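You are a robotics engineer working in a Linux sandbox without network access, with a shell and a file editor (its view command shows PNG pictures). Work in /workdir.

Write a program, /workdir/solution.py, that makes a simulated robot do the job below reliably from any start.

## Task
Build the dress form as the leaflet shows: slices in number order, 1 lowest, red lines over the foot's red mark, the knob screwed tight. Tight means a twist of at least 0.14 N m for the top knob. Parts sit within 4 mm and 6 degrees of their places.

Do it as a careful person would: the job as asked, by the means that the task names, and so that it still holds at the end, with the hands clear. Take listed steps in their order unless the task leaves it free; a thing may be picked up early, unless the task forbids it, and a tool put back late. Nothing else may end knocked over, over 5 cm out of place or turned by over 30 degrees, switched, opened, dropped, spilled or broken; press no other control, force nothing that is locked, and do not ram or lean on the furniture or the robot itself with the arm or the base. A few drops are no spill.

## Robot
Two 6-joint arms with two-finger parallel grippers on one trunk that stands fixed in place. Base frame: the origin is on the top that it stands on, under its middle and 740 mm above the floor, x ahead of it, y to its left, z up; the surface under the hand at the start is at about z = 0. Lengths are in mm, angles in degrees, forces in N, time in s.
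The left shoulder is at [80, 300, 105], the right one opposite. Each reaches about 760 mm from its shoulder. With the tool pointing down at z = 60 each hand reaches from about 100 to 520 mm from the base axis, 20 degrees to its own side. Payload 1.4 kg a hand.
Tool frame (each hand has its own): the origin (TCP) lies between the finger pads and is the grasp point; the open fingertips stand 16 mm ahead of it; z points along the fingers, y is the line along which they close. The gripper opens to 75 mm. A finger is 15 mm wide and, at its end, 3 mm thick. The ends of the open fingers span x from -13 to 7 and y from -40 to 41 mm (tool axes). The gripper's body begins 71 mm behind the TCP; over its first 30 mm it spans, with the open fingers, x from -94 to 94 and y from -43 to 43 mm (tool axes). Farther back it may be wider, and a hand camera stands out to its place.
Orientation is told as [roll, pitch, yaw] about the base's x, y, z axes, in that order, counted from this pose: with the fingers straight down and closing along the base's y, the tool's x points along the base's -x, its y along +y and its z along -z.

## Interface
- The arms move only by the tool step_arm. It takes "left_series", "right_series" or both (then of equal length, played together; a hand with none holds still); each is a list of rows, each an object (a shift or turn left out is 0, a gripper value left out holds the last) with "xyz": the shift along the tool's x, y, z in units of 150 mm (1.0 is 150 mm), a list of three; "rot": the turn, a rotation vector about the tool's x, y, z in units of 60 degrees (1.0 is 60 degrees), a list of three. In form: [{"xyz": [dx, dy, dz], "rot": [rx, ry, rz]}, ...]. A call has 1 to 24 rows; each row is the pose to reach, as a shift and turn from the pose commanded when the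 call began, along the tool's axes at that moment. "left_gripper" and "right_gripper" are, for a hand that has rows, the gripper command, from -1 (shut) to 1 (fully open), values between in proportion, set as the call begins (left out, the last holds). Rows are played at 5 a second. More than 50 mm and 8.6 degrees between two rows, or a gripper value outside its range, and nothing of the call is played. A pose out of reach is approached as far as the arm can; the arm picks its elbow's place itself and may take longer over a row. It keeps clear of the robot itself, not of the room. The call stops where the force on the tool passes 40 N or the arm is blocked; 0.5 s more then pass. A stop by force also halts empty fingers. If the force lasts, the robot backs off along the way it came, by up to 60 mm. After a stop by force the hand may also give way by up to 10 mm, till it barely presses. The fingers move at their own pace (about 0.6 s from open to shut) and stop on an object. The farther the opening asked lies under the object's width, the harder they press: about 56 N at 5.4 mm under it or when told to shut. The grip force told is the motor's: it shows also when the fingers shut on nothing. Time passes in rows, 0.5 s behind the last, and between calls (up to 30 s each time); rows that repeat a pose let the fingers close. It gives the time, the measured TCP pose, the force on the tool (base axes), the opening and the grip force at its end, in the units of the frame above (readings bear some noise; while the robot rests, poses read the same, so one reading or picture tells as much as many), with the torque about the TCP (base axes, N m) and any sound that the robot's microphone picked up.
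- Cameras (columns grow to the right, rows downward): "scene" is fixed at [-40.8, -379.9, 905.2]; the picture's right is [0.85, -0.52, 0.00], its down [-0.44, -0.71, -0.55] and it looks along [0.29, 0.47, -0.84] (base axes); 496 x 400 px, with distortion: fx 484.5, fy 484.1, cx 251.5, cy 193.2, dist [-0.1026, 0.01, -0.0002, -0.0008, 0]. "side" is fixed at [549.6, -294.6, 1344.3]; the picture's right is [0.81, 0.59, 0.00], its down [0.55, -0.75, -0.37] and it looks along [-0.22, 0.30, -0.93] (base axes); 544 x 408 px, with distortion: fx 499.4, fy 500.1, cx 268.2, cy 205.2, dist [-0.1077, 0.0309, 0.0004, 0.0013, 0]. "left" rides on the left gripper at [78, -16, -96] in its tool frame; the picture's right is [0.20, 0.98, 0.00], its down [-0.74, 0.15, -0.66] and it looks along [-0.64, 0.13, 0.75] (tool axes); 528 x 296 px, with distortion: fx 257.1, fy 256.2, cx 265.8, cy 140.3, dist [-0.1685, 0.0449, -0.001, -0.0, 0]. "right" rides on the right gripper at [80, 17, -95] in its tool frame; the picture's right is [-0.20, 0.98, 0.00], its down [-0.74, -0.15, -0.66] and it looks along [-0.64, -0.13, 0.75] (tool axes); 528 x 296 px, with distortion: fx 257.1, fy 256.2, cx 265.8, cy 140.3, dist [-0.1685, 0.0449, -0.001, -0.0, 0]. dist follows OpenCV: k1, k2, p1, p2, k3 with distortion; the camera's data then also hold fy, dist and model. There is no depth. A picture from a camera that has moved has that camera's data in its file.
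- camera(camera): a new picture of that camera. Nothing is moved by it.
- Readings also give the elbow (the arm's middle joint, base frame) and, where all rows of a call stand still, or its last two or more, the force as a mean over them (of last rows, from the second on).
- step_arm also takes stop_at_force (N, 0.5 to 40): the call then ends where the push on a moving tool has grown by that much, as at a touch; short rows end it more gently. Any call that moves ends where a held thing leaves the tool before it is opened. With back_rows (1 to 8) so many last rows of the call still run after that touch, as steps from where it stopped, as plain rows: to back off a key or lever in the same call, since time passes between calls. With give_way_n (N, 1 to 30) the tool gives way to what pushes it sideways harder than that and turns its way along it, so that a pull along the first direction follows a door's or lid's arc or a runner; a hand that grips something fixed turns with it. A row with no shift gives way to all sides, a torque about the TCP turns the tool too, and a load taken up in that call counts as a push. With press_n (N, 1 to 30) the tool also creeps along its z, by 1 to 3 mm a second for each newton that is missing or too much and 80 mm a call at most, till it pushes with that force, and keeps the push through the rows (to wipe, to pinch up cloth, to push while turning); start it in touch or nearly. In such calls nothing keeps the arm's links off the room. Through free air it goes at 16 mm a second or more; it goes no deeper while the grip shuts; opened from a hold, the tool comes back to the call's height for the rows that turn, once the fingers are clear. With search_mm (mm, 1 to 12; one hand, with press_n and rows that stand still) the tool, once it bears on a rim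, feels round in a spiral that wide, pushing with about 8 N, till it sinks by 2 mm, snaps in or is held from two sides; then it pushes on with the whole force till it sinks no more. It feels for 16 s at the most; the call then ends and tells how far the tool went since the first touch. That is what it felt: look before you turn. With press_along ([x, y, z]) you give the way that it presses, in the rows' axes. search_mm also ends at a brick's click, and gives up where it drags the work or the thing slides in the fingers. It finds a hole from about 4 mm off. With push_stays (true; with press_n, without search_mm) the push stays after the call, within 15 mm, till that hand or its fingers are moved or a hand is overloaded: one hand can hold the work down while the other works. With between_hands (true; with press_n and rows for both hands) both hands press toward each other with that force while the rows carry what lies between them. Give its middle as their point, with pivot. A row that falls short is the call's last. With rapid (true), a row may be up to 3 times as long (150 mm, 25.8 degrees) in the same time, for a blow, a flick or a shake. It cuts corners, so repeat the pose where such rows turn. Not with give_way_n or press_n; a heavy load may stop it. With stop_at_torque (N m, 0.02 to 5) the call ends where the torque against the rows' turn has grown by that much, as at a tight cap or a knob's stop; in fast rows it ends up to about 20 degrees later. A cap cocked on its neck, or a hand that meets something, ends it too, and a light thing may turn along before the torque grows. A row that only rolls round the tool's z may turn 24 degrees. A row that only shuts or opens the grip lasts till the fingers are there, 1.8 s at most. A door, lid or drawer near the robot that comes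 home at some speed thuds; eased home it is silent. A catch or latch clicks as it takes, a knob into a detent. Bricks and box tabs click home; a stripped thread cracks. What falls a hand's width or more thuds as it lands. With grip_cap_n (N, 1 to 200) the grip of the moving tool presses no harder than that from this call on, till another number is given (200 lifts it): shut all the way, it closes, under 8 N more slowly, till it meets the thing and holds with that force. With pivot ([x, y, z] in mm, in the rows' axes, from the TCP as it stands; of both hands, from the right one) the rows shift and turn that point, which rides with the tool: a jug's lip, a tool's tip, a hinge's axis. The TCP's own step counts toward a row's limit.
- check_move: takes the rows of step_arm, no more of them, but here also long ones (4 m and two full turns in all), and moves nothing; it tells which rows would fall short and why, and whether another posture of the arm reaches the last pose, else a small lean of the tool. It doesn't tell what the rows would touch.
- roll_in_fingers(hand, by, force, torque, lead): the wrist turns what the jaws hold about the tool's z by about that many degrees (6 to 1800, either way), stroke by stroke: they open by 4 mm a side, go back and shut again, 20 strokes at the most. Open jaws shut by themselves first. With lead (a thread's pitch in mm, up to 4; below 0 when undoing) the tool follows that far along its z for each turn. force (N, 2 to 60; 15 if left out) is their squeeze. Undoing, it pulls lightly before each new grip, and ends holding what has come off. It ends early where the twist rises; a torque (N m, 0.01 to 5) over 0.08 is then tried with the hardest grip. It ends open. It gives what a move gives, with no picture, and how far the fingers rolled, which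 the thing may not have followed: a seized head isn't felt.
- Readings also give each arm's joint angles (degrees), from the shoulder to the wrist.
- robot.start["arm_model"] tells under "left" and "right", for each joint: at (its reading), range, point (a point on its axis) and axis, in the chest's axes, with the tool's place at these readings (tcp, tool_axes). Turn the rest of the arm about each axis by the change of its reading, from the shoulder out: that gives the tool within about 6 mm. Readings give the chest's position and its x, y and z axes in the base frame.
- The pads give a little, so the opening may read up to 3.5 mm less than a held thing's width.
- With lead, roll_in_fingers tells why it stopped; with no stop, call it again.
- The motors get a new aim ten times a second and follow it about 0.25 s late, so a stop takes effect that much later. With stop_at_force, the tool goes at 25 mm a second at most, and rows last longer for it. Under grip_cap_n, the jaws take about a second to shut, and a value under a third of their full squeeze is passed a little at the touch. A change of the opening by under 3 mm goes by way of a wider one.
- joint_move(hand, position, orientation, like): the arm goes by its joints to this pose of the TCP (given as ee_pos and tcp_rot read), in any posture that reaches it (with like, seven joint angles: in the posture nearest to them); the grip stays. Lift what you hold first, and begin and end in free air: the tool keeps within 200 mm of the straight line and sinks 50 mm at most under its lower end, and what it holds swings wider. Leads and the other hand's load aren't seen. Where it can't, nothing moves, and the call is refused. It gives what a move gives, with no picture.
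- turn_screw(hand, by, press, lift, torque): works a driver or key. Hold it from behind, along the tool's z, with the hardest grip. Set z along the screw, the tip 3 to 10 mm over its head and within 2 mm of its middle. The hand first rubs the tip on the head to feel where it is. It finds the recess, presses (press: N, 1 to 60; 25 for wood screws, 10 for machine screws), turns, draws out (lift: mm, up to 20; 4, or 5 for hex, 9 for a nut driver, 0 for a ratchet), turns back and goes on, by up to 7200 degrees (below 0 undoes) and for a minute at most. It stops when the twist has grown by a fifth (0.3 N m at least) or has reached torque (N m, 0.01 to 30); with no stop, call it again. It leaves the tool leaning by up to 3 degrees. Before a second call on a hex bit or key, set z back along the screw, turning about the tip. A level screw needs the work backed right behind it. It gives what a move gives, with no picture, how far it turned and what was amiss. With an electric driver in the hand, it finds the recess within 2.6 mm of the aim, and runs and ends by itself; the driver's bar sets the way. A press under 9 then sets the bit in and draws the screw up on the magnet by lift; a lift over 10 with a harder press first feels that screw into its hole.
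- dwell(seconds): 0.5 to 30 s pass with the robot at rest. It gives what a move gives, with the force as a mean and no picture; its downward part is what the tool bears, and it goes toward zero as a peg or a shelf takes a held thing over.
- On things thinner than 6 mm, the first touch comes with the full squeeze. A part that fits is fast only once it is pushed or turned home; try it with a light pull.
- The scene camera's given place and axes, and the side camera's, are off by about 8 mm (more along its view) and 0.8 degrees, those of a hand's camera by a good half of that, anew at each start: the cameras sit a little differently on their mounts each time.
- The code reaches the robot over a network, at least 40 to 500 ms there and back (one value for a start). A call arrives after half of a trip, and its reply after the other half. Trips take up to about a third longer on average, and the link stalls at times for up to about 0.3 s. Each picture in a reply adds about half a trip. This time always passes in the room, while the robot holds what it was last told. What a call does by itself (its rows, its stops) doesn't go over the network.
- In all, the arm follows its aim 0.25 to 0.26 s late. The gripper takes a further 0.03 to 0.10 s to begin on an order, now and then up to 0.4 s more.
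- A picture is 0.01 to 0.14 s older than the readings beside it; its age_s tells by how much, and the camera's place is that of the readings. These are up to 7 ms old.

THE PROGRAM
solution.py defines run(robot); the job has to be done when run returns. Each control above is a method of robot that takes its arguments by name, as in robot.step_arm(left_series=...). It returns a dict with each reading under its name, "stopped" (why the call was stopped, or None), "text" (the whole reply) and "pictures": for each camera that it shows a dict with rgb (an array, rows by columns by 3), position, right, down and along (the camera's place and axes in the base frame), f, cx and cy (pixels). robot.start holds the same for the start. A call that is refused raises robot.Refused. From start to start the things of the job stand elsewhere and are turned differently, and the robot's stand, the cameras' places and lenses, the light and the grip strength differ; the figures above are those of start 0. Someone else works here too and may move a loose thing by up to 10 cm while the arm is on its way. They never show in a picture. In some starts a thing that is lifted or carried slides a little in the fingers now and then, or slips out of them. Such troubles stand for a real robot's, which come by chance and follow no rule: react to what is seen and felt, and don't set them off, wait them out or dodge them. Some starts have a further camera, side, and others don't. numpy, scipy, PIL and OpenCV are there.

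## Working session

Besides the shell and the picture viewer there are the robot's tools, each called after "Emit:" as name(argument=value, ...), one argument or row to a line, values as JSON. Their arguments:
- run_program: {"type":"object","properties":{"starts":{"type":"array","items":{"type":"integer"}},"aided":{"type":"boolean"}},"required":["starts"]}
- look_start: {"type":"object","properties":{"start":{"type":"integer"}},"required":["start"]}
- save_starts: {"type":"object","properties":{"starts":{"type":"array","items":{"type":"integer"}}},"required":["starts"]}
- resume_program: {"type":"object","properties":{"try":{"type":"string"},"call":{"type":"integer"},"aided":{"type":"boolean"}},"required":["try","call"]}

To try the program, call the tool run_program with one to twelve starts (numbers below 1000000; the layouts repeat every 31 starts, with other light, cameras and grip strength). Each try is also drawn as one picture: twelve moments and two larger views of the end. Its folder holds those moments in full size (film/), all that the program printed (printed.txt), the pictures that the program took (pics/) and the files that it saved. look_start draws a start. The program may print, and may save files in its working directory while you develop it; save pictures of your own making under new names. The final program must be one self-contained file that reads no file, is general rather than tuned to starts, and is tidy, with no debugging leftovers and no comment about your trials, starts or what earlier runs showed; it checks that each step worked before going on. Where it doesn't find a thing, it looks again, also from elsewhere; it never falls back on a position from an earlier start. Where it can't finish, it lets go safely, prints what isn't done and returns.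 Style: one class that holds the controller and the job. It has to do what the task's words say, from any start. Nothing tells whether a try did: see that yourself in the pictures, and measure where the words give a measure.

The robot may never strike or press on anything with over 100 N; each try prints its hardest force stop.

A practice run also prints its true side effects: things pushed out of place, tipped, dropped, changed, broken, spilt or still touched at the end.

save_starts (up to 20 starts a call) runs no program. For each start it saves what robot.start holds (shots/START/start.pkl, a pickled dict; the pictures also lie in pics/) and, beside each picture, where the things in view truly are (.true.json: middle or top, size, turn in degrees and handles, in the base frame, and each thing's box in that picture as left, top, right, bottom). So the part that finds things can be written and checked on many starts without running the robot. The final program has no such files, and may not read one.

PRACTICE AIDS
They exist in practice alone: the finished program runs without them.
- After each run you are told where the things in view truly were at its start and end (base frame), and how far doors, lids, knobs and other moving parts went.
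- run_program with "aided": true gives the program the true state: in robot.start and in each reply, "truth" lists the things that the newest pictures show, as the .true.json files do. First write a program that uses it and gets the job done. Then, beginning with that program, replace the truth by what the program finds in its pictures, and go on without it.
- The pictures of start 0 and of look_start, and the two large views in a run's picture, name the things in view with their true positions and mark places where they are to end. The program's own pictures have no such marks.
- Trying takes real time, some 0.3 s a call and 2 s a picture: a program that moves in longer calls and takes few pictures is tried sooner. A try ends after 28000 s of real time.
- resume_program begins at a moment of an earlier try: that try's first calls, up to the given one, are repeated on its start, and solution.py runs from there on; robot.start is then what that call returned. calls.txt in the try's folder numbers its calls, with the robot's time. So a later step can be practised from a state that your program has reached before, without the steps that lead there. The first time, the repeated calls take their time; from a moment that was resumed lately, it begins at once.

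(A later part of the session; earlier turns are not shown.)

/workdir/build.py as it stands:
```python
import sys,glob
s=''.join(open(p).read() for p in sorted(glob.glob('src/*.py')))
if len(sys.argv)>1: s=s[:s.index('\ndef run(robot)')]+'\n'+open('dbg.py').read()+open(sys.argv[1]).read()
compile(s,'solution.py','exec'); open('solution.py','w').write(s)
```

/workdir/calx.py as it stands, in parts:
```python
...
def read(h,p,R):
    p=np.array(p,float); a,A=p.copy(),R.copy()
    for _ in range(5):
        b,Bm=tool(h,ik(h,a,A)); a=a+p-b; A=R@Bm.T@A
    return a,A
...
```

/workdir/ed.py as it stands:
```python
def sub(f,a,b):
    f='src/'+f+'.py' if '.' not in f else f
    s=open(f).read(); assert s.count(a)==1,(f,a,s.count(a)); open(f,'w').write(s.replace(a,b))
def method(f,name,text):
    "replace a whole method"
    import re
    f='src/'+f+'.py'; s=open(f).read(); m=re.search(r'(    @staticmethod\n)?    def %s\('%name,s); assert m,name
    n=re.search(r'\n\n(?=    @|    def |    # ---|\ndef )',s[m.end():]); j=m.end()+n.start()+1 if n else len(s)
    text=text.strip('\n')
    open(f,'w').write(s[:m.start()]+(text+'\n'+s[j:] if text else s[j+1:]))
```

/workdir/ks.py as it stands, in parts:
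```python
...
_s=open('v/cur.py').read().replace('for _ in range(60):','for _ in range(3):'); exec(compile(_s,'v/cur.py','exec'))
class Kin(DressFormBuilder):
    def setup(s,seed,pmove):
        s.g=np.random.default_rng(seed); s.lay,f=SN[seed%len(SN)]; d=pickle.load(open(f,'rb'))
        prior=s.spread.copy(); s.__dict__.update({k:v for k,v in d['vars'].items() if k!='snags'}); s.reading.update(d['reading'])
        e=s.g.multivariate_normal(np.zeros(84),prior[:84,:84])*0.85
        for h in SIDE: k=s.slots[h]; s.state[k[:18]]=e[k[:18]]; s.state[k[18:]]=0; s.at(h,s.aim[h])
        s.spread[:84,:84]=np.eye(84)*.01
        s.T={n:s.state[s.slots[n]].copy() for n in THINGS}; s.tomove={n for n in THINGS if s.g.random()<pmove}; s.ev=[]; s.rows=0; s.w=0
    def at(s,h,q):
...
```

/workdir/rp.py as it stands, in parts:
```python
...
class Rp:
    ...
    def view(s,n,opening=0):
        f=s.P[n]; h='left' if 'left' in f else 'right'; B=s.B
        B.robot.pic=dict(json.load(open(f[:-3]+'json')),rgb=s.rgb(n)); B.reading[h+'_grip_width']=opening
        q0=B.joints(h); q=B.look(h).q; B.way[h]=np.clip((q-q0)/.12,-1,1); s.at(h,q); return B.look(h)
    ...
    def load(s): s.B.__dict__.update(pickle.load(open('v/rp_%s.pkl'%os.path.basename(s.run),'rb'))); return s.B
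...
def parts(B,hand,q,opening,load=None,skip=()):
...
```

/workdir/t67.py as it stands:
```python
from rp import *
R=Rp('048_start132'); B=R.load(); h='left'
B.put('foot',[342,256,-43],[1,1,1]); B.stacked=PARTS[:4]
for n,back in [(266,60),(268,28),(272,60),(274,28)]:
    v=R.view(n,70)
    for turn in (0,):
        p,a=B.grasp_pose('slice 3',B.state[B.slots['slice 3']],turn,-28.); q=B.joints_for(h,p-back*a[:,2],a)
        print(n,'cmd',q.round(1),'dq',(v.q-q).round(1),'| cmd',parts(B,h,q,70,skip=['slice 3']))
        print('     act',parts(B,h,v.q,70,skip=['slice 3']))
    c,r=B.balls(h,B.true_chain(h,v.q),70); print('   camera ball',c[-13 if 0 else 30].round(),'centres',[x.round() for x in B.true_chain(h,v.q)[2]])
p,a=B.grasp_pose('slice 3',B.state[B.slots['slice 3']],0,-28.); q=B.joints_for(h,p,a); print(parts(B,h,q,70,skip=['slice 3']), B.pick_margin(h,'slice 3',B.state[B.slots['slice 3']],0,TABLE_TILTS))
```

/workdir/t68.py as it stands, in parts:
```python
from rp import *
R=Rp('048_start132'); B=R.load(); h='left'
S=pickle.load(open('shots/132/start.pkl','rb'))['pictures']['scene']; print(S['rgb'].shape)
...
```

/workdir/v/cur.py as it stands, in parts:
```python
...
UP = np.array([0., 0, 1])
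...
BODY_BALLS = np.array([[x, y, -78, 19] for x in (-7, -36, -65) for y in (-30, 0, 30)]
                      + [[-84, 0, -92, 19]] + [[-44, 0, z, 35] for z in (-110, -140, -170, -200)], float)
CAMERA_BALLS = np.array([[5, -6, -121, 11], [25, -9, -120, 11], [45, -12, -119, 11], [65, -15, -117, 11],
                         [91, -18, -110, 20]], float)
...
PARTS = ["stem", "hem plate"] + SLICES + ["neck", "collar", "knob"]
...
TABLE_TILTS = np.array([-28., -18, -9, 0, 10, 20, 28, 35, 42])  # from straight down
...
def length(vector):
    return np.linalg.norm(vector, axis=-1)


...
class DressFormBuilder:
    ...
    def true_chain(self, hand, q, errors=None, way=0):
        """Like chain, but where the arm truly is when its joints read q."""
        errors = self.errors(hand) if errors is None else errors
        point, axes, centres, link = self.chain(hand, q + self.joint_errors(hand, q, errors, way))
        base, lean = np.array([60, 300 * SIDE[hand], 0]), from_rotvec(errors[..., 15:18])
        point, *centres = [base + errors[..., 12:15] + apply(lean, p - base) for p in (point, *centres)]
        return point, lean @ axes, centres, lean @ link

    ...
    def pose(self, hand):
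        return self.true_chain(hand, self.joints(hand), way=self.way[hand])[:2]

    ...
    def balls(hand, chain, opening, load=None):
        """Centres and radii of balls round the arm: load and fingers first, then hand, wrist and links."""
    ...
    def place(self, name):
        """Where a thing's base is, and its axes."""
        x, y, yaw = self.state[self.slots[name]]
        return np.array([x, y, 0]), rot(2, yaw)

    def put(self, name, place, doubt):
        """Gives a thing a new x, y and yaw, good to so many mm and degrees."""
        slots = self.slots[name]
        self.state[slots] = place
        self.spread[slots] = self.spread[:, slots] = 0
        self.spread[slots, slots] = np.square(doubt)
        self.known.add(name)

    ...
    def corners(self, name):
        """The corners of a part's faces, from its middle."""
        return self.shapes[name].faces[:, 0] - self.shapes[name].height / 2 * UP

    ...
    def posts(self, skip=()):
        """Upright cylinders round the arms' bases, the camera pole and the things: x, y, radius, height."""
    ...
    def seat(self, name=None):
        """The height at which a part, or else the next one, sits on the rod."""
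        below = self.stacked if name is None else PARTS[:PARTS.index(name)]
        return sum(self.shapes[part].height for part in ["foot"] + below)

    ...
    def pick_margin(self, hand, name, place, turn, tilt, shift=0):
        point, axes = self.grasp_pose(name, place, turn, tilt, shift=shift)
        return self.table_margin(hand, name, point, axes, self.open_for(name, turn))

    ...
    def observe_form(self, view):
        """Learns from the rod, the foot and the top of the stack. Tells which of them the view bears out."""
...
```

View /workdir/v/a.png

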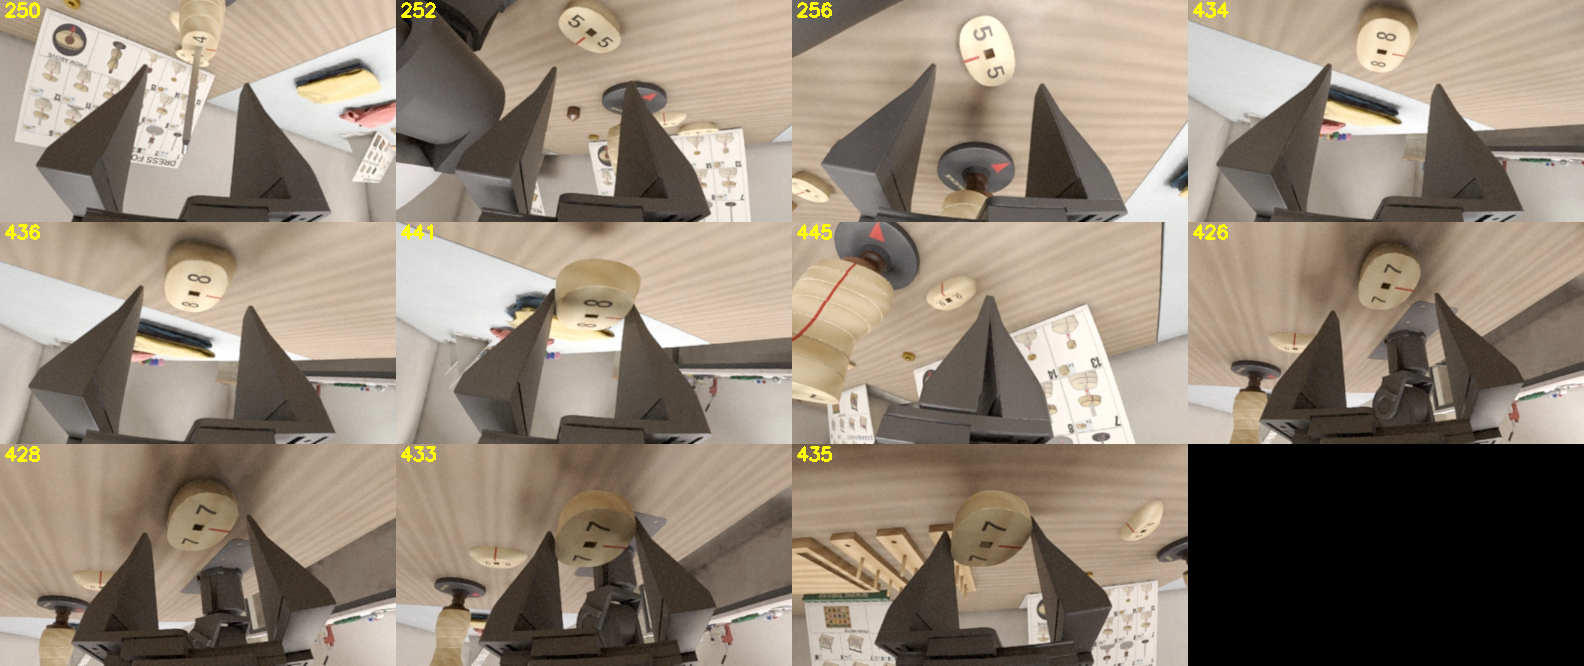

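```bash
cd /workdir; sed -n '70,140p' ks.py; ls v/*.txt v/ks* 2>/dev/null | head -20; grep -n "BODY_BALLS" src/*.py
```

```text
    def move_foot(s,*a):
        s.w=8; DressFormBuilder.move_foot(s,*a); s.w=0; s.np+=1
        if not getattr(s,'fm',0): s.T['foot']=s.state[s.slots['foot']].copy()
    def put_down(s,h,place): n=s.held[h].name; s.T[n]=place.copy(); DressFormBuilder.put_down(s,h,place)
    def tip_out(s,h): n=s.held[h].name; s.ev.append('tipout'); DressFormBuilder.tip_out(s,h); s.T[n]=s.state[s.slots[n]].copy()
    def drag(s,h,n,spot,axes):
        m=s.table_margin(h,n,s.hook_point(s.place(n)[0],axes),axes,0); s.ev.append('drag'+('%.0f'%m if m<0 else '')); DressFormBuilder.drag(s,h,n,spot,axes); s.T[n][:2]=spot[:2]
    def held_gap(s): return 7
    def knob_gap(s): return 2
    def turn_knob(s,tw,f): s.w=24; s.reading[s.builder+'_ft_torque']=[0,0,0]; r=DressFormBuilder.turn_knob(s,tw,f); s.ev.append('arc%d'%r[0]); return r[0],True
    def persist(s,step,*a):
        s.cur=(a[0] if a else step.__name__).replace(' ',''); s.ev=[]; s.np=0
        def st(*a):
            try: return step(*a)
            except Trouble as e:
                if str(e)!='moved': s.ev.append('<%s>'%e)
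                raise
        try: DressFormBuilder.persist(s,st,*a)
        except Trouble: s.keep('fail'); s.ev.append('FAIL'); raise
        finally:
            ev=[e for e in s.ev if e!='survey']
            if ev or s.np>2: s.out+=' | %s%s %s'%(s.cur,'x%d'%s.np if s.np>2 else '',' '.join(ev))
def make(seed,pmove=.6):
    B=Kin(Replay(0)); B.robot.Refused=KeyError; B.seed=seed; B.out=''; B.setup(seed,pmove); return B
def restore(f):
    d,arg=pickle.load(open(f,'rb')); B=make(d['seed']); B.__dict__.update(d); B.keep=lambda *a:0; return B,arg
if __name__=='__main__':
    os.makedirs('v/ks',exist_ok=True); import builtins; P=builtins.print; builtins.print=lambda *a,**k:0
    for seed in range(*map(int,sys.argv[1:4])):
        t=time.time(); B=make(seed); B.explore=lambda:0
        try: B.build()
        except Exception: B.out+=traceback.format_exc()[-400:]
        P(seed,'L%d'%B.lay,B.builder and B.builder[0],len(B.stacked),'%.0fs'%(time.time()-t),B.out,flush=True)
v/f0.txt
v/f1.txt
v/k0.txt
v/k1.txt
v/ks0.txt
v/ks0.txt
v/ks1.txt
v/ks1.txt
v/o1.txt
v/o2.txt
v/p0.txt
v/p1.txt
v/t10.txt

v/ks:
0_slice5_pick.pkl
101_stem_pick.pkl
102_fit_knob_pick.pkl
104_slice3_fail.pkl
104_stem_pick.pkl
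src/a_head.py:59:BODY_BALLS = np.array([[x, y, -78, 19] for x in (-7, -36, -65) for y in (-30, 0, 30)]
src/c_arm.py:97:        local = [finger, finger * [1, -1, 1, 1], CAMERA_BALLS * [1, SIDE[hand], 1, 1], BODY_BALLS]
src/f_plan.py:179:        body = np.vstack([BODY_BALLS, CAMERA_BALLS])
```

```bash
cd /workdir; python3 - <<'E'
from ed import *
sub('a_head','''                      + [[-84, 0, -92, 19]] + [[-44, 0, z, 35] for z in (-110, -140, -170, -200)], float)
''','''                      + [[-82, y, -76, 16] for y in (-34, 34)] + [[-84, 0, -92, 19]]
                      + [[-44, 0, z, 35] for z in (-110, -140, -170, -200)], float)
''')
s=open('ks.py').read()
if 'OLDB' not in s:
    s=s.replace("class Kin(","if os.environ.get('OLDB'): BODY_BALLS=np.delete(BODY_BALLS,[9,10],0)\nclass Kin(")
    open('ks.py','w').write(s)
E
(OLDB=1 timeout 540 python3 ks.py 300 360 1 > v/q_old.txt 2>&1 &) ; sleep 5; timeout 535 python3 ks.py 300 360 1 > v/q_new.txt 2>&1; sleep 3; wc -l v/q_*.txt; paste -d'\n' v/q_old.txt v/q_new.txt | cut -c1-260
```

```text
   9 v/q_new.txt
   9 v/q_old.txt
  18 total
300 L10 l 14 49s  | slice5 pick-1 | slice8 drag | fit_knob arc84
300 L10 l 14 50s  | slice5 pick-1 | slice8 drag | fit_knob arc84
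301 L12 l 14 39s  | set_foot noroute22 | slice1 drag | slice2 pick-0 | slice3 drag | fit_knob arc84
301 L12 l 14 43s  | set_foot noroute22 | slice1 drag | slice2 pick-0 | slice3 drag | fit_knob arc84
302 L2 l 14 49s  | slice7 near19 | fit_knob arc84
302 L2 l 14 58s  | slice7 near19 | fit_knob arc84
303 L4 l 14 52s  | slice2 drag | slice7 near10 | fit_knob arc84
303 L4 l 14 49s  | slice2 drag | slice7 near10 | fit_knob arc84
304 L5 l 14 77s  | set_foot noroute22 | slice4 near18 noview pick-4 | slice6 drag | slice8 drag | fit_knob arc70
304 L5 l 14 74s  | set_foot noroute22 | slice4 near18 noview pick-4 | slice6 drag | slice8 drag | fit_knob arc70
305 L8 l 5 55s  | slice3 near3 pull | slice4 near-1 drag-15 guard:slide/drag <the left arm was stopped> <no hand can get at the slice 4> <no hand can get at the slice 4> <no hand can get at the slice 4> <no hand can get at the slice 4> <no hand can get at the 
305 L8 l 5 59s  | slice3 near3 pull | slice4 near-1 drag-15 guard:slide/drag <the left arm was stopped> <no hand can get at the slice 4> <no hand can get at the slice 4> <no hand can get at the slice 4> <no hand can get at the slice 4> <no hand can get at the 
306 L23 l 14 41s  | hemplate pick-2 near19 pick-4 | slice2 drag | fit_knob arc84
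306 L23 l 14 43s  | hemplate pick-2 near19 pick-4 | slice2 drag | fit_knob arc84
307 L6 r 14 57s  | stem pick-2 | slice6 near1 drag-8 | slice9 drag drag | fit_knob arc84
307 L6 r 14 65s  | stem pick-2 | slice6 near1 drag-8 | slice9 drag drag | fit_knob arc84
308 L9 r 14 82s  | slice3 near-7 pull | neck pick-3 | collar near14 | fit_knob arc84 guard:slide/back_off <the right arm was stopped> arc70
308 L9 r 14 83s  | slice3 near-7 pull | neck pick-3 | collar near14 | fit_knob arc84 guard:slide/back_off <the right arm was stopped> arc70
```

```bash
cd /workdir; pkill -f ks.py; python3 t67.py | grep -v "camera ball"; python3 build.py; python3 -m py_compile solution.py && awk 'length>120' solution.py; grep -niE "debug|truth|pickle|open\(|start [0-9]" solution.py; diff solution.py v/solution_046.py; cp solution.py v/solution_049.py; rm -rf v/src_049; cp -r src v/src_049
```

```text
266 cmd [ -9.7  12.4 114.7  78.8  97.2 -15.1] dq [ 0.1 -3.1 -1.2  1.  -2.  -0.1] | cmd table 54 post 0(b40,[332. 265.  31.  95.]) room 52(b0) self 25(b30) out 236 slack 420
     act table 64 post 9(b40,[332. 265.  31.  95.]) room 62(b0) self 27(b30) out 233 slack 419
268 cmd [-10.8  12.4 121.9  71.5  97.7 -16.1] dq [-0.7 -5.  -4.3  3.3 -5.9 -1.2] | cmd table 26 post 9(b40,[332. 265.  31.  78.]) room 33(b0) self 17(b30) out 222 slack 421
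     act table 47 post 5(b40,[332. 265.  31.  95.]) room 55(b0) self 22(b30) out 224 slack 417
272 cmd [ -9.7  12.4 114.7  78.8  97.2 -15.1] dq [ 0.  -3.7 -0.4  1.  -2.8 -0.6] | cmd table 54 post 0(b40,[332. 265.  31.  95.]) room 52(b0) self 25(b30) out 236 slack 420
     act table 63 post 9(b40,[332. 265.  31.  95.]) room 59(b0) self 25(b30) out 230 slack 418
274 cmd [-10.8  12.4 121.9  71.5  97.7 -16.1] dq [-0.5 -5.6 -3.7  3.2 -6.1 -1.9] | cmd table 26 post 9(b40,[332. 265.  31.  78.]) room 33(b0) self 17(b30) out 222 slack 421
     act table 46 post 4(b40,[332. 265.  31.  95.]) room 54(b0) self 21(b30) out 221 slack 417
table 1 post 18(b40,[332. 265.  31.  78.]) room 21(b0) self 13(b30) out 209 slack 422 [  0.44   5.91   4.   -10.48 -19.   -18.95 -17.42 -16.   -35.64]
60,61c60
<                       + [[-82, y, -76, 16] for y in (-34, 34)] + [[-84, 0, -92, 19]]
<                       + [[-44, 0, z, 35] for z in (-110, -140, -170, -200)], float)
---
>                       + [[-84, 0, -92, 19]] + [[-44, 0, z, 35] for z in (-110, -140, -170, -200)], float)
```

```bash
cd /workdir; cat > t70.py <<'E'
from rp import *
R=Rp('048_start132'); B=R.load(); h='left'
B.stacked=PARTS[:4]; B.put('foot',[345,255,-43],[4,4,12])
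for n in (264,278,280,284,286,264):
    v=R.view(n,65); print(n,B.observe_form(v),B.state[B.slots['foot']])
P=B.posts(['slice 3']); P=P[(P[:,3]>70)&(P[:,3]<100)]
f,A=B.place('foot'); C=np.vstack([B.corners(s)@A.T+f+B.seat(s)*UP for s in ('slice 1','slice 2')])
for n in (266,268,272,274):
    v=R.view(n,70); p,a=B.pose(h); L=(C-p)@a
    c,r=B.balls(h,B.true_chain(h,v.q),70); d=length(C[:,None]-c)-r; i,j=np.unravel_index(d.argmin(),d.shape)
    print(n,'gap %.1f ball %d'%(d.min(),j),'point in tool',L[i].round(),'world',C[i].round(), 'max y',L[L[:,1].argmax()].round())
E
python3 t70.py
```

```text
264 {'rod', 'slice 1', 'foot', 'slice 2'} [338.77 252.95 -25.43]
278 {'slice 1', 'foot'} [338.99 252.29 -25.45]
280 {'foot'} [339.23 251.99 -25.5 ]
284 {'slice 1', 'foot'} [339.33 251.85 -25.5 ]
286 set() [339.33 251.85 -25.5 ]
264 {'rod', 'slice 1', 'foot', 'slice 2'} [339.33 252.47 -25.43]
266 gap 20.4 ball 40 point in tool [-98. -54. -50.] world [323. 285.  86.] max y [-112.  -51.  -38.]
268 gap 15.7 ball 40 point in tool [-97. -53. -57.] world [323. 285.  86.] max y [-110.  -50.  -44.]
272 gap 19.5 ball 40 point in tool [-100.  -52.  -51.] world [323. 285.  86.] max y [-114.  -49.  -39.]
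274 gap 14.8 ball 40 point in tool [-96. -52. -56.] world [319. 285.  86.] max y [-113.  -47.  -44.]
```

```bash
cd /workdir; python3 - <<'E'
from ed import *
sub('a_head','[[-82, y, -76, 16] for y in (-34, 34)]','[[-82, y, -67, 15] for y in (-44, 44)]')
E
cat >> t70.py <<'E'
for n in (266,268,272,274):
    v=R.view(n,70); print(n,parts(B,h,v.q,70,skip=['slice 3']))
print(B.pick_margin(h,'slice 3',B.state[B.slots['slice 3']],0,TABLE_TILTS))
E
python3 t70.py | tail -9; (timeout 280 python3 ks.py 300 305 1 > v/q_a.txt 2>&1 &) ; sleep 4; timeout 290 python3 ks.py 306 312 1 > v/q_b.txt 2>&1; cat v/q_a.txt v/q_b.txt | cut -c1-220
```

```text
266 gap 9.9 ball 40 point in tool [-94. -55. -49.] world [319. 285.  86.] max y [-112.  -51.  -38.]
268 gap 5.0 ball 40 point in tool [-94. -55. -55.] world [319. 285.  86.] max y [-110.  -50.  -44.]
272 gap 9.6 ball 40 point in tool [-94. -55. -48.] world [315. 283.  86.] max y [-114.  -49.  -39.]
274 gap 4.5 ball 40 point in tool [-93. -53. -55.] world [315. 283.  86.] max y [-113.  -47.  -44.]
266 table 63 post 1(b40,[327. 258.  31.  95.]) room 63(b0) self 28(b30) out 233 slack 435
268 table 46 post -3(b40,[327. 258.  31.  95.]) room 57(b0) self 23(b30) out 224 slack 435
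272 table 62 post 1(b40,[327. 258.  31.  95.]) room 61(b0) self 26(b30) out 230 slack 434
274 table 45 post -3(b40,[327. 258.  31.  95.]) room 56(b0) self 22(b30) out 221 slack 434
[ -0.76   6.     3.8   -9.96 -18.11 -18.14 -16.67 -16.   -35.06]
300 L10 l 14 60s  | slice5 pick-1 | slice8 drag | fit_knob arc84
301 L12 l 14 56s  | set_foot noroute22 | slice1 drag | slice2 pick-0 | slice3 drag | fit_knob arc84
302 L2 l 14 70s  | slice7 near19 | fit_knob arc84
303 L4 l 14 61s  | slice2 drag | slice7 near10 | fit_knob arc84
306 L23 l 14 61s  | hemplate pick-2 near19 pick-4 | slice2 drag | fit_knob arc84
307 L6 r 14 78s  | stem pick-3 | slice6 near1 drag-8 | slice9 drag drag | fit_knob arc84
308 L9 r 14 104s  | slice3 near-7 pull guard:slide/take_hold <the left arm was stopped> pull | neck pick-3 | collar near14 | fit_knob arc84 guard:slide/back_off <the right arm was stopped> arc70
```

```bash
cd /workdir; pkill -f ks.py; python3 build.py; python3 -m py_compile solution.py && awk 'length>120' solution.py; diff solution.py v/solution_046.py; cp solution.py v/solution_049.py; rm -rf v/src_049; cp -r src v/src_049; free -m | head -2
```

```text
60,61c60
<                       + [[-82, y, -67, 15] for y in (-44, 44)] + [[-84, 0, -92, 19]]
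<                       + [[-44, 0, z, 35] for z in (-110, -140, -170, -200)], float)
---
>                       + [[-84, 0, -92, 19]] + [[-44, 0, z, 35] for z in (-110, -140, -170, -200)], float)
               total        used        free      shared  buff/cache   available
Mem:            3984         365        3346          13         528        3619
```

Emit:
run_program(
  starts=[163,135,136,137,138,139,140],
  aided=false,
)

```text
start 163: the program ran to its end; ended at 1516 s after 927 calls; force stops 0; side effects: none; picture: runs/050_start163/film.png
truly, at the start (base frame, mm): dress form foot middle [341.0, 245.0, 125.0], turned -87.0 degrees; turned stem middle [343.0, 395.0, 16.0], turned -172.0 degrees; hem plate middle [497.0, 541.0, 5.0], turned 147.0 degrees; number one slice middle [465.0, -6.0, 9.0], turned -156.0 degrees; number two slice middle [453.0, 447.0, 9.0], turned 23.0 degrees; number three slice middle [194.0, 363.0, 9.0], turned -9.0 degrees; number four slice middle [175.0, 462.0, 9.0], turned 175.0 degrees; number five slice middle [283.0, 149.0, 9.0], turned -5.0 degrees; number six slice middle [122.0, 3.0, 9.0], turned 57.0 degrees; number seven slice middle [294.0, 58.0, 9.0], turned 15.0 degrees; number eight slice middle [186.0, 193.0, 9.0], turned -53.0 degrees; number nine slice middle [477.0, 317.0, 9.0], turned 66.0 degrees; pale neck middle [224.0, -18.0, 9.0], turned -176.0 degrees; brass collar middle [401.0, 129.0, 5.0], turned 67.0 degrees; top knob middle [377.0, -7.0, 14.0], turned 48.0 degrees; peg rail middle [330.0, -262.0, 22.0], turned 0.0 degrees
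truly, at the end (base frame, mm): dress form foot middle [346.0, 249.0, 125.0], turned 171.0 degrees; turned stem middle [346.0, 249.0, 36.0], turned 96.0 degrees; hem plate middle [346.0, 249.0, 56.0], turned 24.0 degrees; number one slice middle [345.0, 248.0, 69.0], turned 171.0 degrees; number two slice middle [346.0, 248.0, 86.0], turned 171.0 degrees; number three slice middle [345.0, 248.0, 103.0], turned 171.0 degrees; number four slice middle [345.0, 250.0, 120.0], turned 170.0 degrees; number five slice middle [346.0, 250.0, 137.0], turned 171.0 degrees; number six slice middle [346.0, 253.0, 154.0], turned 171.0 degrees; number seven slice middle [346.0, 252.0, 171.0], turned 171.0 degrees; number eight slice middle [346.0, 251.0, 188.0], turned 172.0 degrees; number nine slice middle [345.0, 249.0, 205.0], turned 168.0 degrees; pale neck middle [346.0, 250.0, 222.0], turned -146.0 degrees; brass collar middle [345.0, 249.0, 236.0], turned 64.0 degrees; top knob middle [346.0, 249.0, 255.0], turned 72.0 degrees; stepped cheek middle [305.0, -615.0, 84.0], turned -90.0 degrees
the slice 1 is not where it was; trying again
the neck slipped out of the fingers; trying again
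The dress form is built and its knob is tight.

start 135: the program ran to its end; ended at 1583 s after 909 calls; force stops 0; side effects: none; picture: runs/050_start135/film.png
truly, at the start (base frame, mm): dress form foot middle [319.0, 25.0, 125.0], turned -86.0 degrees; turned stem middle [230.0, 327.0, 16.0], turned -49.0 degrees; hem plate middle [464.0, 248.0, 5.0], turned 27.0 degrees; number one slice middle [487.0, -215.0, 9.0], turned 56.0 degrees; number two slice middle [378.0, 285.0, 9.0], turned -99.0 degrees; number three slice middle [157.0, 173.0, 9.0], turned 107.0 degrees; number four slice middle [249.0, 222.0, 9.0], turned -175.0 degrees; number five slice middle [271.0, -207.0, 9.0], turned 21.0 degrees; number six slice middle [183.0, -60.0, 9.0], turned -38.0 degrees; number seven slice middle [143.0, -176.0, 9.0], turned 78.0 degrees; number eight slice middle [325.0, 141.0, 9.0], turned 171.0 degrees; number nine slice middle [457.0, 59.0, 9.0], turned -145.0 degrees; pale neck middle [306.0, -144.0, 9.0], turned 84.0 degrees; brass collar middle [429.0, -48.0, 5.0], turned 127.0 degrees; top knob middle [285.0, -67.0, 14.0], turned -143.0 degrees; peg rail middle [330.0, -326.0, 22.0], turned 0.0 degrees
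truly, at the end (base frame, mm): dress form foot middle [326.0, 43.0, 125.0], turned 140.0 degrees; turned stem middle [326.0, 44.0, 36.0], turned -149.0 degrees; hem plate middle [326.0, 43.0, 56.0], turned -22.0 degrees; number one slice middle [325.0, 42.0, 69.0], turned 141.0 degrees; number two slice middle [325.0, 42.0, 86.0], turned 141.0 degrees; number three slice middle [326.0, 43.0, 103.0], turned 141.0 degrees; number four slice middle [326.0, 44.0, 120.0], turned 141.0 degrees; number five slice middle [326.0, 44.0, 137.0], turned 141.0 degrees; number six slice middle [328.0, 46.0, 154.0], turned 141.0 degrees; number seven slice middle [328.0, 46.0, 171.0], turned 141.0 degrees; number eight slice middle [327.0, 45.0, 188.0], turned 141.0 degrees; number nine slice middle [325.0, 43.0, 205.0], turned 142.0 degrees; pale neck middle [326.0, 43.0, 222.0], turned 86.0 degrees; brass collar middle [326.0, 43.0, 236.0], turned 176.0 degrees; top knob middle [326.0, 43.0, 255.0], turned -148.0 degrees; folded yellow t-shirt middle [316.0, 501.0, 30.0], turned -89.0 degrees
the slice 2 is not where it was; trying again
the slice 7 can't be made out in the fingers; trying again
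the slice 7 slipped out of the fingers; trying again
The dress form is built and its knob is tight.

start 136: the program ran to its end; ended at 1369 s after 807 calls; force stops 0; side effects: none; picture: runs/050_start136/film.png
truly, at the start (base frame, mm): dress form foot middle [119.0, 153.0, 125.0], turned -162.0 degrees; turned stem middle [350.0, 252.0, 16.0], turned 133.0 degrees; hem plate middle [483.0, 495.0, 5.0], turned 11.0 degrees; number one slice middle [283.0, 58.0, 9.0], turned -3.0 degrees; number two slice middle [175.0, 329.0, 9.0], turned -82.0 degrees; number three slice middle [359.0, 531.0, 9.0], turned 139.0 degrees; number four slice middle [173.0, 424.0, 9.0], turned -174.0 degrees; number five slice middle [370.0, 402.0, 9.0], turned -114.0 degrees; number six slice middle [131.0, -41.0, 9.0], turned 30.0 degrees; number seven slice middle [361.0, -31.0, 9.0], turned 171.0 degrees; number eight slice middle [415.0, 64.0, 9.0], turned 80.0 degrees; number nine slice middle [430.0, 193.0, 9.0], turned -107.0 degrees; pale neck middle [255.0, 279.0, 9.0], turned -39.0 degrees; brass collar middle [448.0, -49.0, 5.0], turned -7.0 degrees; top knob middle [272.0, 221.0, 14.0], turned -150.0 degrees; peg rail middle [330.0, -262.0, 22.0], turned 0.0 degrees
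truly, at the end (base frame, mm): dress form foot middle [167.0, 76.0, 125.0], turned 125.0 degrees; turned stem middle [166.0, 76.0, 36.0], turned 75.0 degrees; hem plate middle [166.0, 76.0, 56.0], turned -91.0 degrees; number one slice middle [165.0, 75.0, 69.0], turned 125.0 degrees; number two slice middle [165.0, 75.0, 86.0], turned 125.0 degrees; number three slice middle [166.0, 76.0, 103.0], turned 125.0 degrees; number four slice middle [167.0, 76.0, 120.0], turned 125.0 degrees; number five slice middle [167.0, 76.0, 137.0], turned 125.0 degrees; number six slice middle [170.0, 78.0, 154.0], turned 126.0 degrees; number seven slice middle [169.0, 77.0, 171.0], turned 126.0 degrees; number eight slice middle [168.0, 77.0, 188.0], turned 126.0 degrees; number nine slice middle [166.0, 75.0, 205.0], turned 126.0 degrees; pale neck middle [167.0, 76.0, 222.0], turned -149.0 degrees; brass collar middle [167.0, 76.0, 236.0], turned -39.0 degrees; top knob middle [167.0, 76.0, 255.0], turned 129.0 degrees; stepped cheek middle [305.0, -615.0, 84.0], turned -90.0 degrees
the slice 1 is not where it was; trying again
The dress form is built and its knob is tight.

start 137: the program ran to its end; ended at 1396 s after 764 calls; force stops 0; side effects: none; picture: runs/050_start137/film.png
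truly, at the start (base frame, mm): dress form foot middle [305.0, 450.0, 125.0], turned -90.0 degrees; turned stem middle [307.0, 677.0, 16.0], turned 121.0 degrees; hem plate middle [398.0, 691.0, 5.0], turned -128.0 degrees; number one slice middle [418.0, 243.0, 9.0], turned 131.0 degrees; number two slice middle [215.0, 736.0, 9.0], turned -150.0 degrees; number three slice middle [423.0, 439.0, 9.0], turned -19.0 degrees; number four slice middle [214.0, 609.0, 9.0], turned 160.0 degrees; number five slice middle [225.0, 321.0, 9.0], turned -128.0 degrees; number six slice middle [191.0, 433.0, 9.0], turned 108.0 degrees; number seven slice middle [217.0, 151.0, 9.0], turned 88.0 degrees; number eight slice middle [360.0, 585.0, 9.0], turned -169.0 degrees; number nine slice middle [470.0, 518.0, 9.0], turned 5.0 degrees; pale neck middle [329.0, 231.0, 9.0], turned 1.0 degrees; brass collar middle [385.0, 351.0, 5.0], turned 16.0 degrees; top knob middle [504.0, 388.0, 14.0], turned 0.0 degrees; name bar middle [455.0, -240.0, 11.0], turned -90.0 degrees
truly, at the end (base frame, mm): dress form foot middle [295.0, 456.0, 125.0], turned -150.0 degrees; turned stem middle [296.0, 456.0, 36.0], turned 68.0 degrees; hem plate middle [296.0, 456.0, 56.0], turned -165.0 degrees; number one slice middle [296.0, 455.0, 69.0], turned -150.0 degrees; number two slice middle [296.0, 455.0, 86.0], turned -149.0 degrees; number three slice middle [296.0, 455.0, 103.0], turned -149.0 degrees; number four slice middle [295.0, 456.0, 120.0], turned -150.0 degrees; number five slice middle [295.0, 457.0, 137.0], turned -149.0 degrees; number six slice middle [294.0, 459.0, 154.0], turned -149.0 degrees; number seven slice middle [294.0, 459.0, 171.0], turned -149.0 degrees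; number eight slice middle [294.0, 458.0, 188.0], turned -149.0 degrees; number nine slice middle [296.0, 456.0, 205.0], turned -149.0 degrees; pale neck middle [295.0, 457.0, 222.0], turned 20.0 degrees; brass collar middle [295.0, 457.0, 236.0], turned 17.0 degrees; top knob middle [295.0, 456.0, 255.0], turned 12.0 degrees; stepped cheek middle [305.0, -467.0, 84.0], turned -90.0 degrees
The dress form is built and its knob is tight.

start 138: the program ran to its end; ended at 1337 s after 812 calls; force stops 0; side effects: none; picture: runs/050_start138/film.png
truly, at the start (base frame, mm): dress form foot middle [186.0, 4.0, 125.0], turned -42.0 degrees; turned stem middle [492.0, 144.0, 16.0], turned -70.0 degrees; hem plate middle [344.0, 194.0, 5.0], turned -24.0 degrees; number one slice middle [329.0, -69.0, 9.0], turned -2.0 degrees; number two slice middle [453.0, 241.0, 9.0], turned 115.0 degrees; number three slice middle [169.0, 134.0, 9.0], turned 176.0 degrees; number four slice middle [171.0, 218.0, 9.0], turned -169.0 degrees; number five slice middle [175.0, -162.0, 9.0], turned 38.0 degrees; number six slice middle [374.0, -178.0, 9.0], turned -5.0 degrees; number seven slice middle [281.0, -148.0, 9.0], turned 0.0 degrees; number eight slice middle [477.0, -76.0, 9.0], turned 61.0 degrees; number nine slice middle [332.0, 51.0, 9.0], turned -13.0 degrees; pale neck middle [485.0, 47.0, 9.0], turned -137.0 degrees; brass collar middle [484.0, -180.0, 5.0], turned -36.0 degrees; top knob middle [85.0, -112.0, 14.0], turned -139.0 degrees; peg rail middle [330.0, -326.0, 22.0], turned 0.0 degrees
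truly, at the end (base frame, mm): dress form foot middle [192.0, 7.0, 125.0], turned -53.0 degrees; turned stem middle [192.0, 7.0, 36.0], turned -63.0 degrees; hem plate middle [192.0, 7.0, 56.0], turned -82.0 degrees; number one slice middle [193.0, 8.0, 69.0], turned -52.0 degrees; number two slice middle [193.0, 8.0, 86.0], turned -52.0 degrees; number three slice middle [192.0, 7.0, 103.0], turned -52.0 degrees; number four slice middle [192.0, 7.0, 120.0], turned -52.0 degrees; number five slice middle [191.0, 6.0, 137.0], turned -52.0 degrees; number six slice middle [189.0, 5.0, 154.0], turned -53.0 degrees; number seven slice middle [190.0, 5.0, 171.0], turned -52.0 degrees; number eight slice middle [190.0, 6.0, 188.0], turned -51.0 degrees; number nine slice middle [193.0, 7.0, 205.0], turned -52.0 degrees; pale neck middle [192.0, 7.0, 222.0], turned 163.0 degrees; brass collar middle [193.0, 7.0, 236.0], turned -109.0 degrees; top knob middle [192.0, 7.0, 255.0], turned -127.0 degrees; reel stand base middle [310.0, -640.0, 9.0], turned -90.0 degrees
The dress form is built and its knob is tight.

start 139: the program ran to its end; ended at 1425 s after 851 calls; force stops 0; side effects: none; picture: runs/050_start139/film.png
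truly, at the start (base frame, mm): dress form foot middle [287.0, -65.0, 125.0], turned 173.0 degrees; turned stem middle [166.0, 277.0, 16.0], turned -79.0 degrees; hem plate middle [465.0, 292.0, 5.0], turned 54.0 degrees; number one slice middle [447.0, -45.0, 9.0], turned -161.0 degrees; number two slice middle [463.0, 150.0, 9.0], turned 61.0 degrees; number three slice middle [111.0, -32.0, 9.0], turned -99.0 degrees; number four slice middle [260.0, 269.0, 9.0], turned -176.0 degrees; number five slice middle [134.0, 83.0, 9.0], turned 27.0 degrees; number six slice middle [447.0, -241.0, 9.0], turned 149.0 degrees; number seven slice middle [310.0, 101.0, 9.0], turned -179.0 degrees; number eight slice middle [355.0, 213.0, 9.0], turned -63.0 degrees; number nine slice middle [156.0, 183.0, 9.0], turned 46.0 degrees; pale neck middle [416.0, -168.0, 9.0], turned 159.0 degrees; brass collar middle [412.0, 43.0, 5.0], turned -51.0 degrees; top knob middle [191.0, -57.0, 14.0], turned 55.0 degrees; peg rail middle [330.0, -326.0, 22.0], turned 0.0 degrees
truly, at the end (base frame, mm): dress form foot middle [289.0, -66.0, 125.0], turned -158.0 degrees; turned stem middle [288.0, -66.0, 36.0], turned -117.0 degrees; hem plate middle [289.0, -65.0, 56.0], turned 7.0 degrees; number one slice middle [289.0, -67.0, 69.0], turned -157.0 degrees; number two slice middle [289.0, -67.0, 86.0], turned -158.0 degrees; number three slice middle [289.0, -66.0, 103.0], turned -157.0 degrees; number four slice middle [288.0, -65.0, 120.0], turned -157.0 degrees; number five slice middle [288.0, -65.0, 137.0], turned -158.0 degrees; number six slice middle [287.0, -62.0, 154.0], turned -157.0 degrees; number seven slice middle [287.0, -63.0, 171.0], turned -158.0 degrees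; number eight slice middle [288.0, -63.0, 188.0], turned -158.0 degrees; number nine slice middle [289.0, -66.0, 205.0], turned -158.0 degrees; pale neck middle [288.0, -65.0, 222.0], turned -178.0 degrees; brass collar middle [289.0, -65.0, 236.0], turned -113.0 degrees; top knob middle [289.0, -66.0, 255.0], turned 78.0 degrees; folded yellow t-shirt middle [316.0, 501.0, 30.0], turned -89.0 degrees
the stem is not where it was; trying again
The dress form is built and its knob is tight.

start 140: the program ran to its end; ended at 1313 s after 810 calls; force stops 0; side effects: none; picture: runs/050_start140/film.png
truly, at the start (base frame, mm): dress form foot middle [348.0, 42.0, 125.0], turned -89.0 degrees; turned stem middle [247.0, 156.0, 16.0], turned -169.0 degrees; hem plate middle [357.0, 323.0, 5.0], turned -148.0 degrees; number one slice middle [341.0, -76.0, 9.0], turned 6.0 degrees; number two slice middle [470.0, 294.0, 9.0], turned 6.0 degrees; number three slice middle [126.0, 65.0, 9.0], turned -164.0 degrees; number four slice middle [310.0, 240.0, 9.0], turned -166.0 degrees; number five slice middle [163.0, 229.0, 9.0], turned 74.0 degrees; number six slice middle [466.0, 28.0, 9.0], turned 175.0 degrees; number seven slice middle [435.0, -98.0, 9.0], turned 100.0 degrees; number eight slice middle [410.0, 169.0, 9.0], turned 86.0 degrees; number nine slice middle [202.0, -79.0, 9.0], turned -114.0 degrees; pale neck middle [110.0, -93.0, 9.0], turned 159.0 degrees; brass collar middle [349.0, -250.0, 5.0], turned 132.0 degrees; top knob middle [508.0, -130.0, 14.0], turned -84.0 degrees; peg rail middle [330.0, -326.0, 22.0], turned 0.0 degrees
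truly, at the end (base frame, mm): dress form foot middle [355.0, 45.0, 125.0], turned -77.0 degrees; turned stem middle [355.0, 45.0, 36.0], turned 134.0 degrees; hem plate middle [355.0, 45.0, 56.0], turned 68.0 degrees; number one slice middle [356.0, 46.0, 69.0], turned -77.0 degrees; number two slice middle [357.0, 45.0, 86.0], turned -76.0 degrees; number three slice middle [356.0, 45.0, 103.0], turned -76.0 degrees; number four slice middle [355.0, 45.0, 120.0], turned -76.0 degrees; number five slice middle [354.0, 45.0, 137.0], turned -75.0 degrees; number six slice middle [352.0, 44.0, 154.0], turned -75.0 degrees; number seven slice middle [353.0, 44.0, 171.0], turned -75.0 degrees; number eight slice middle [354.0, 45.0, 188.0], turned -74.0 degrees; number nine slice middle [356.0, 45.0, 205.0], turned -75.0 degrees; pale neck middle [356.0, 45.0, 222.0], turned -170.0 degrees; brass collar middle [356.0, 45.0, 236.0], turned -57.0 degrees; top knob middle [355.0, 45.0, 255.0], turned -113.0 degrees; reel stand base middle [310.0, -640.0, 9.0], turned -90.0 degrees
The dress form is built and its knob is tight.
```

```bash
cd /workdir; cmp solution.py v/solution_049.py
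```

```text
(no output)
```

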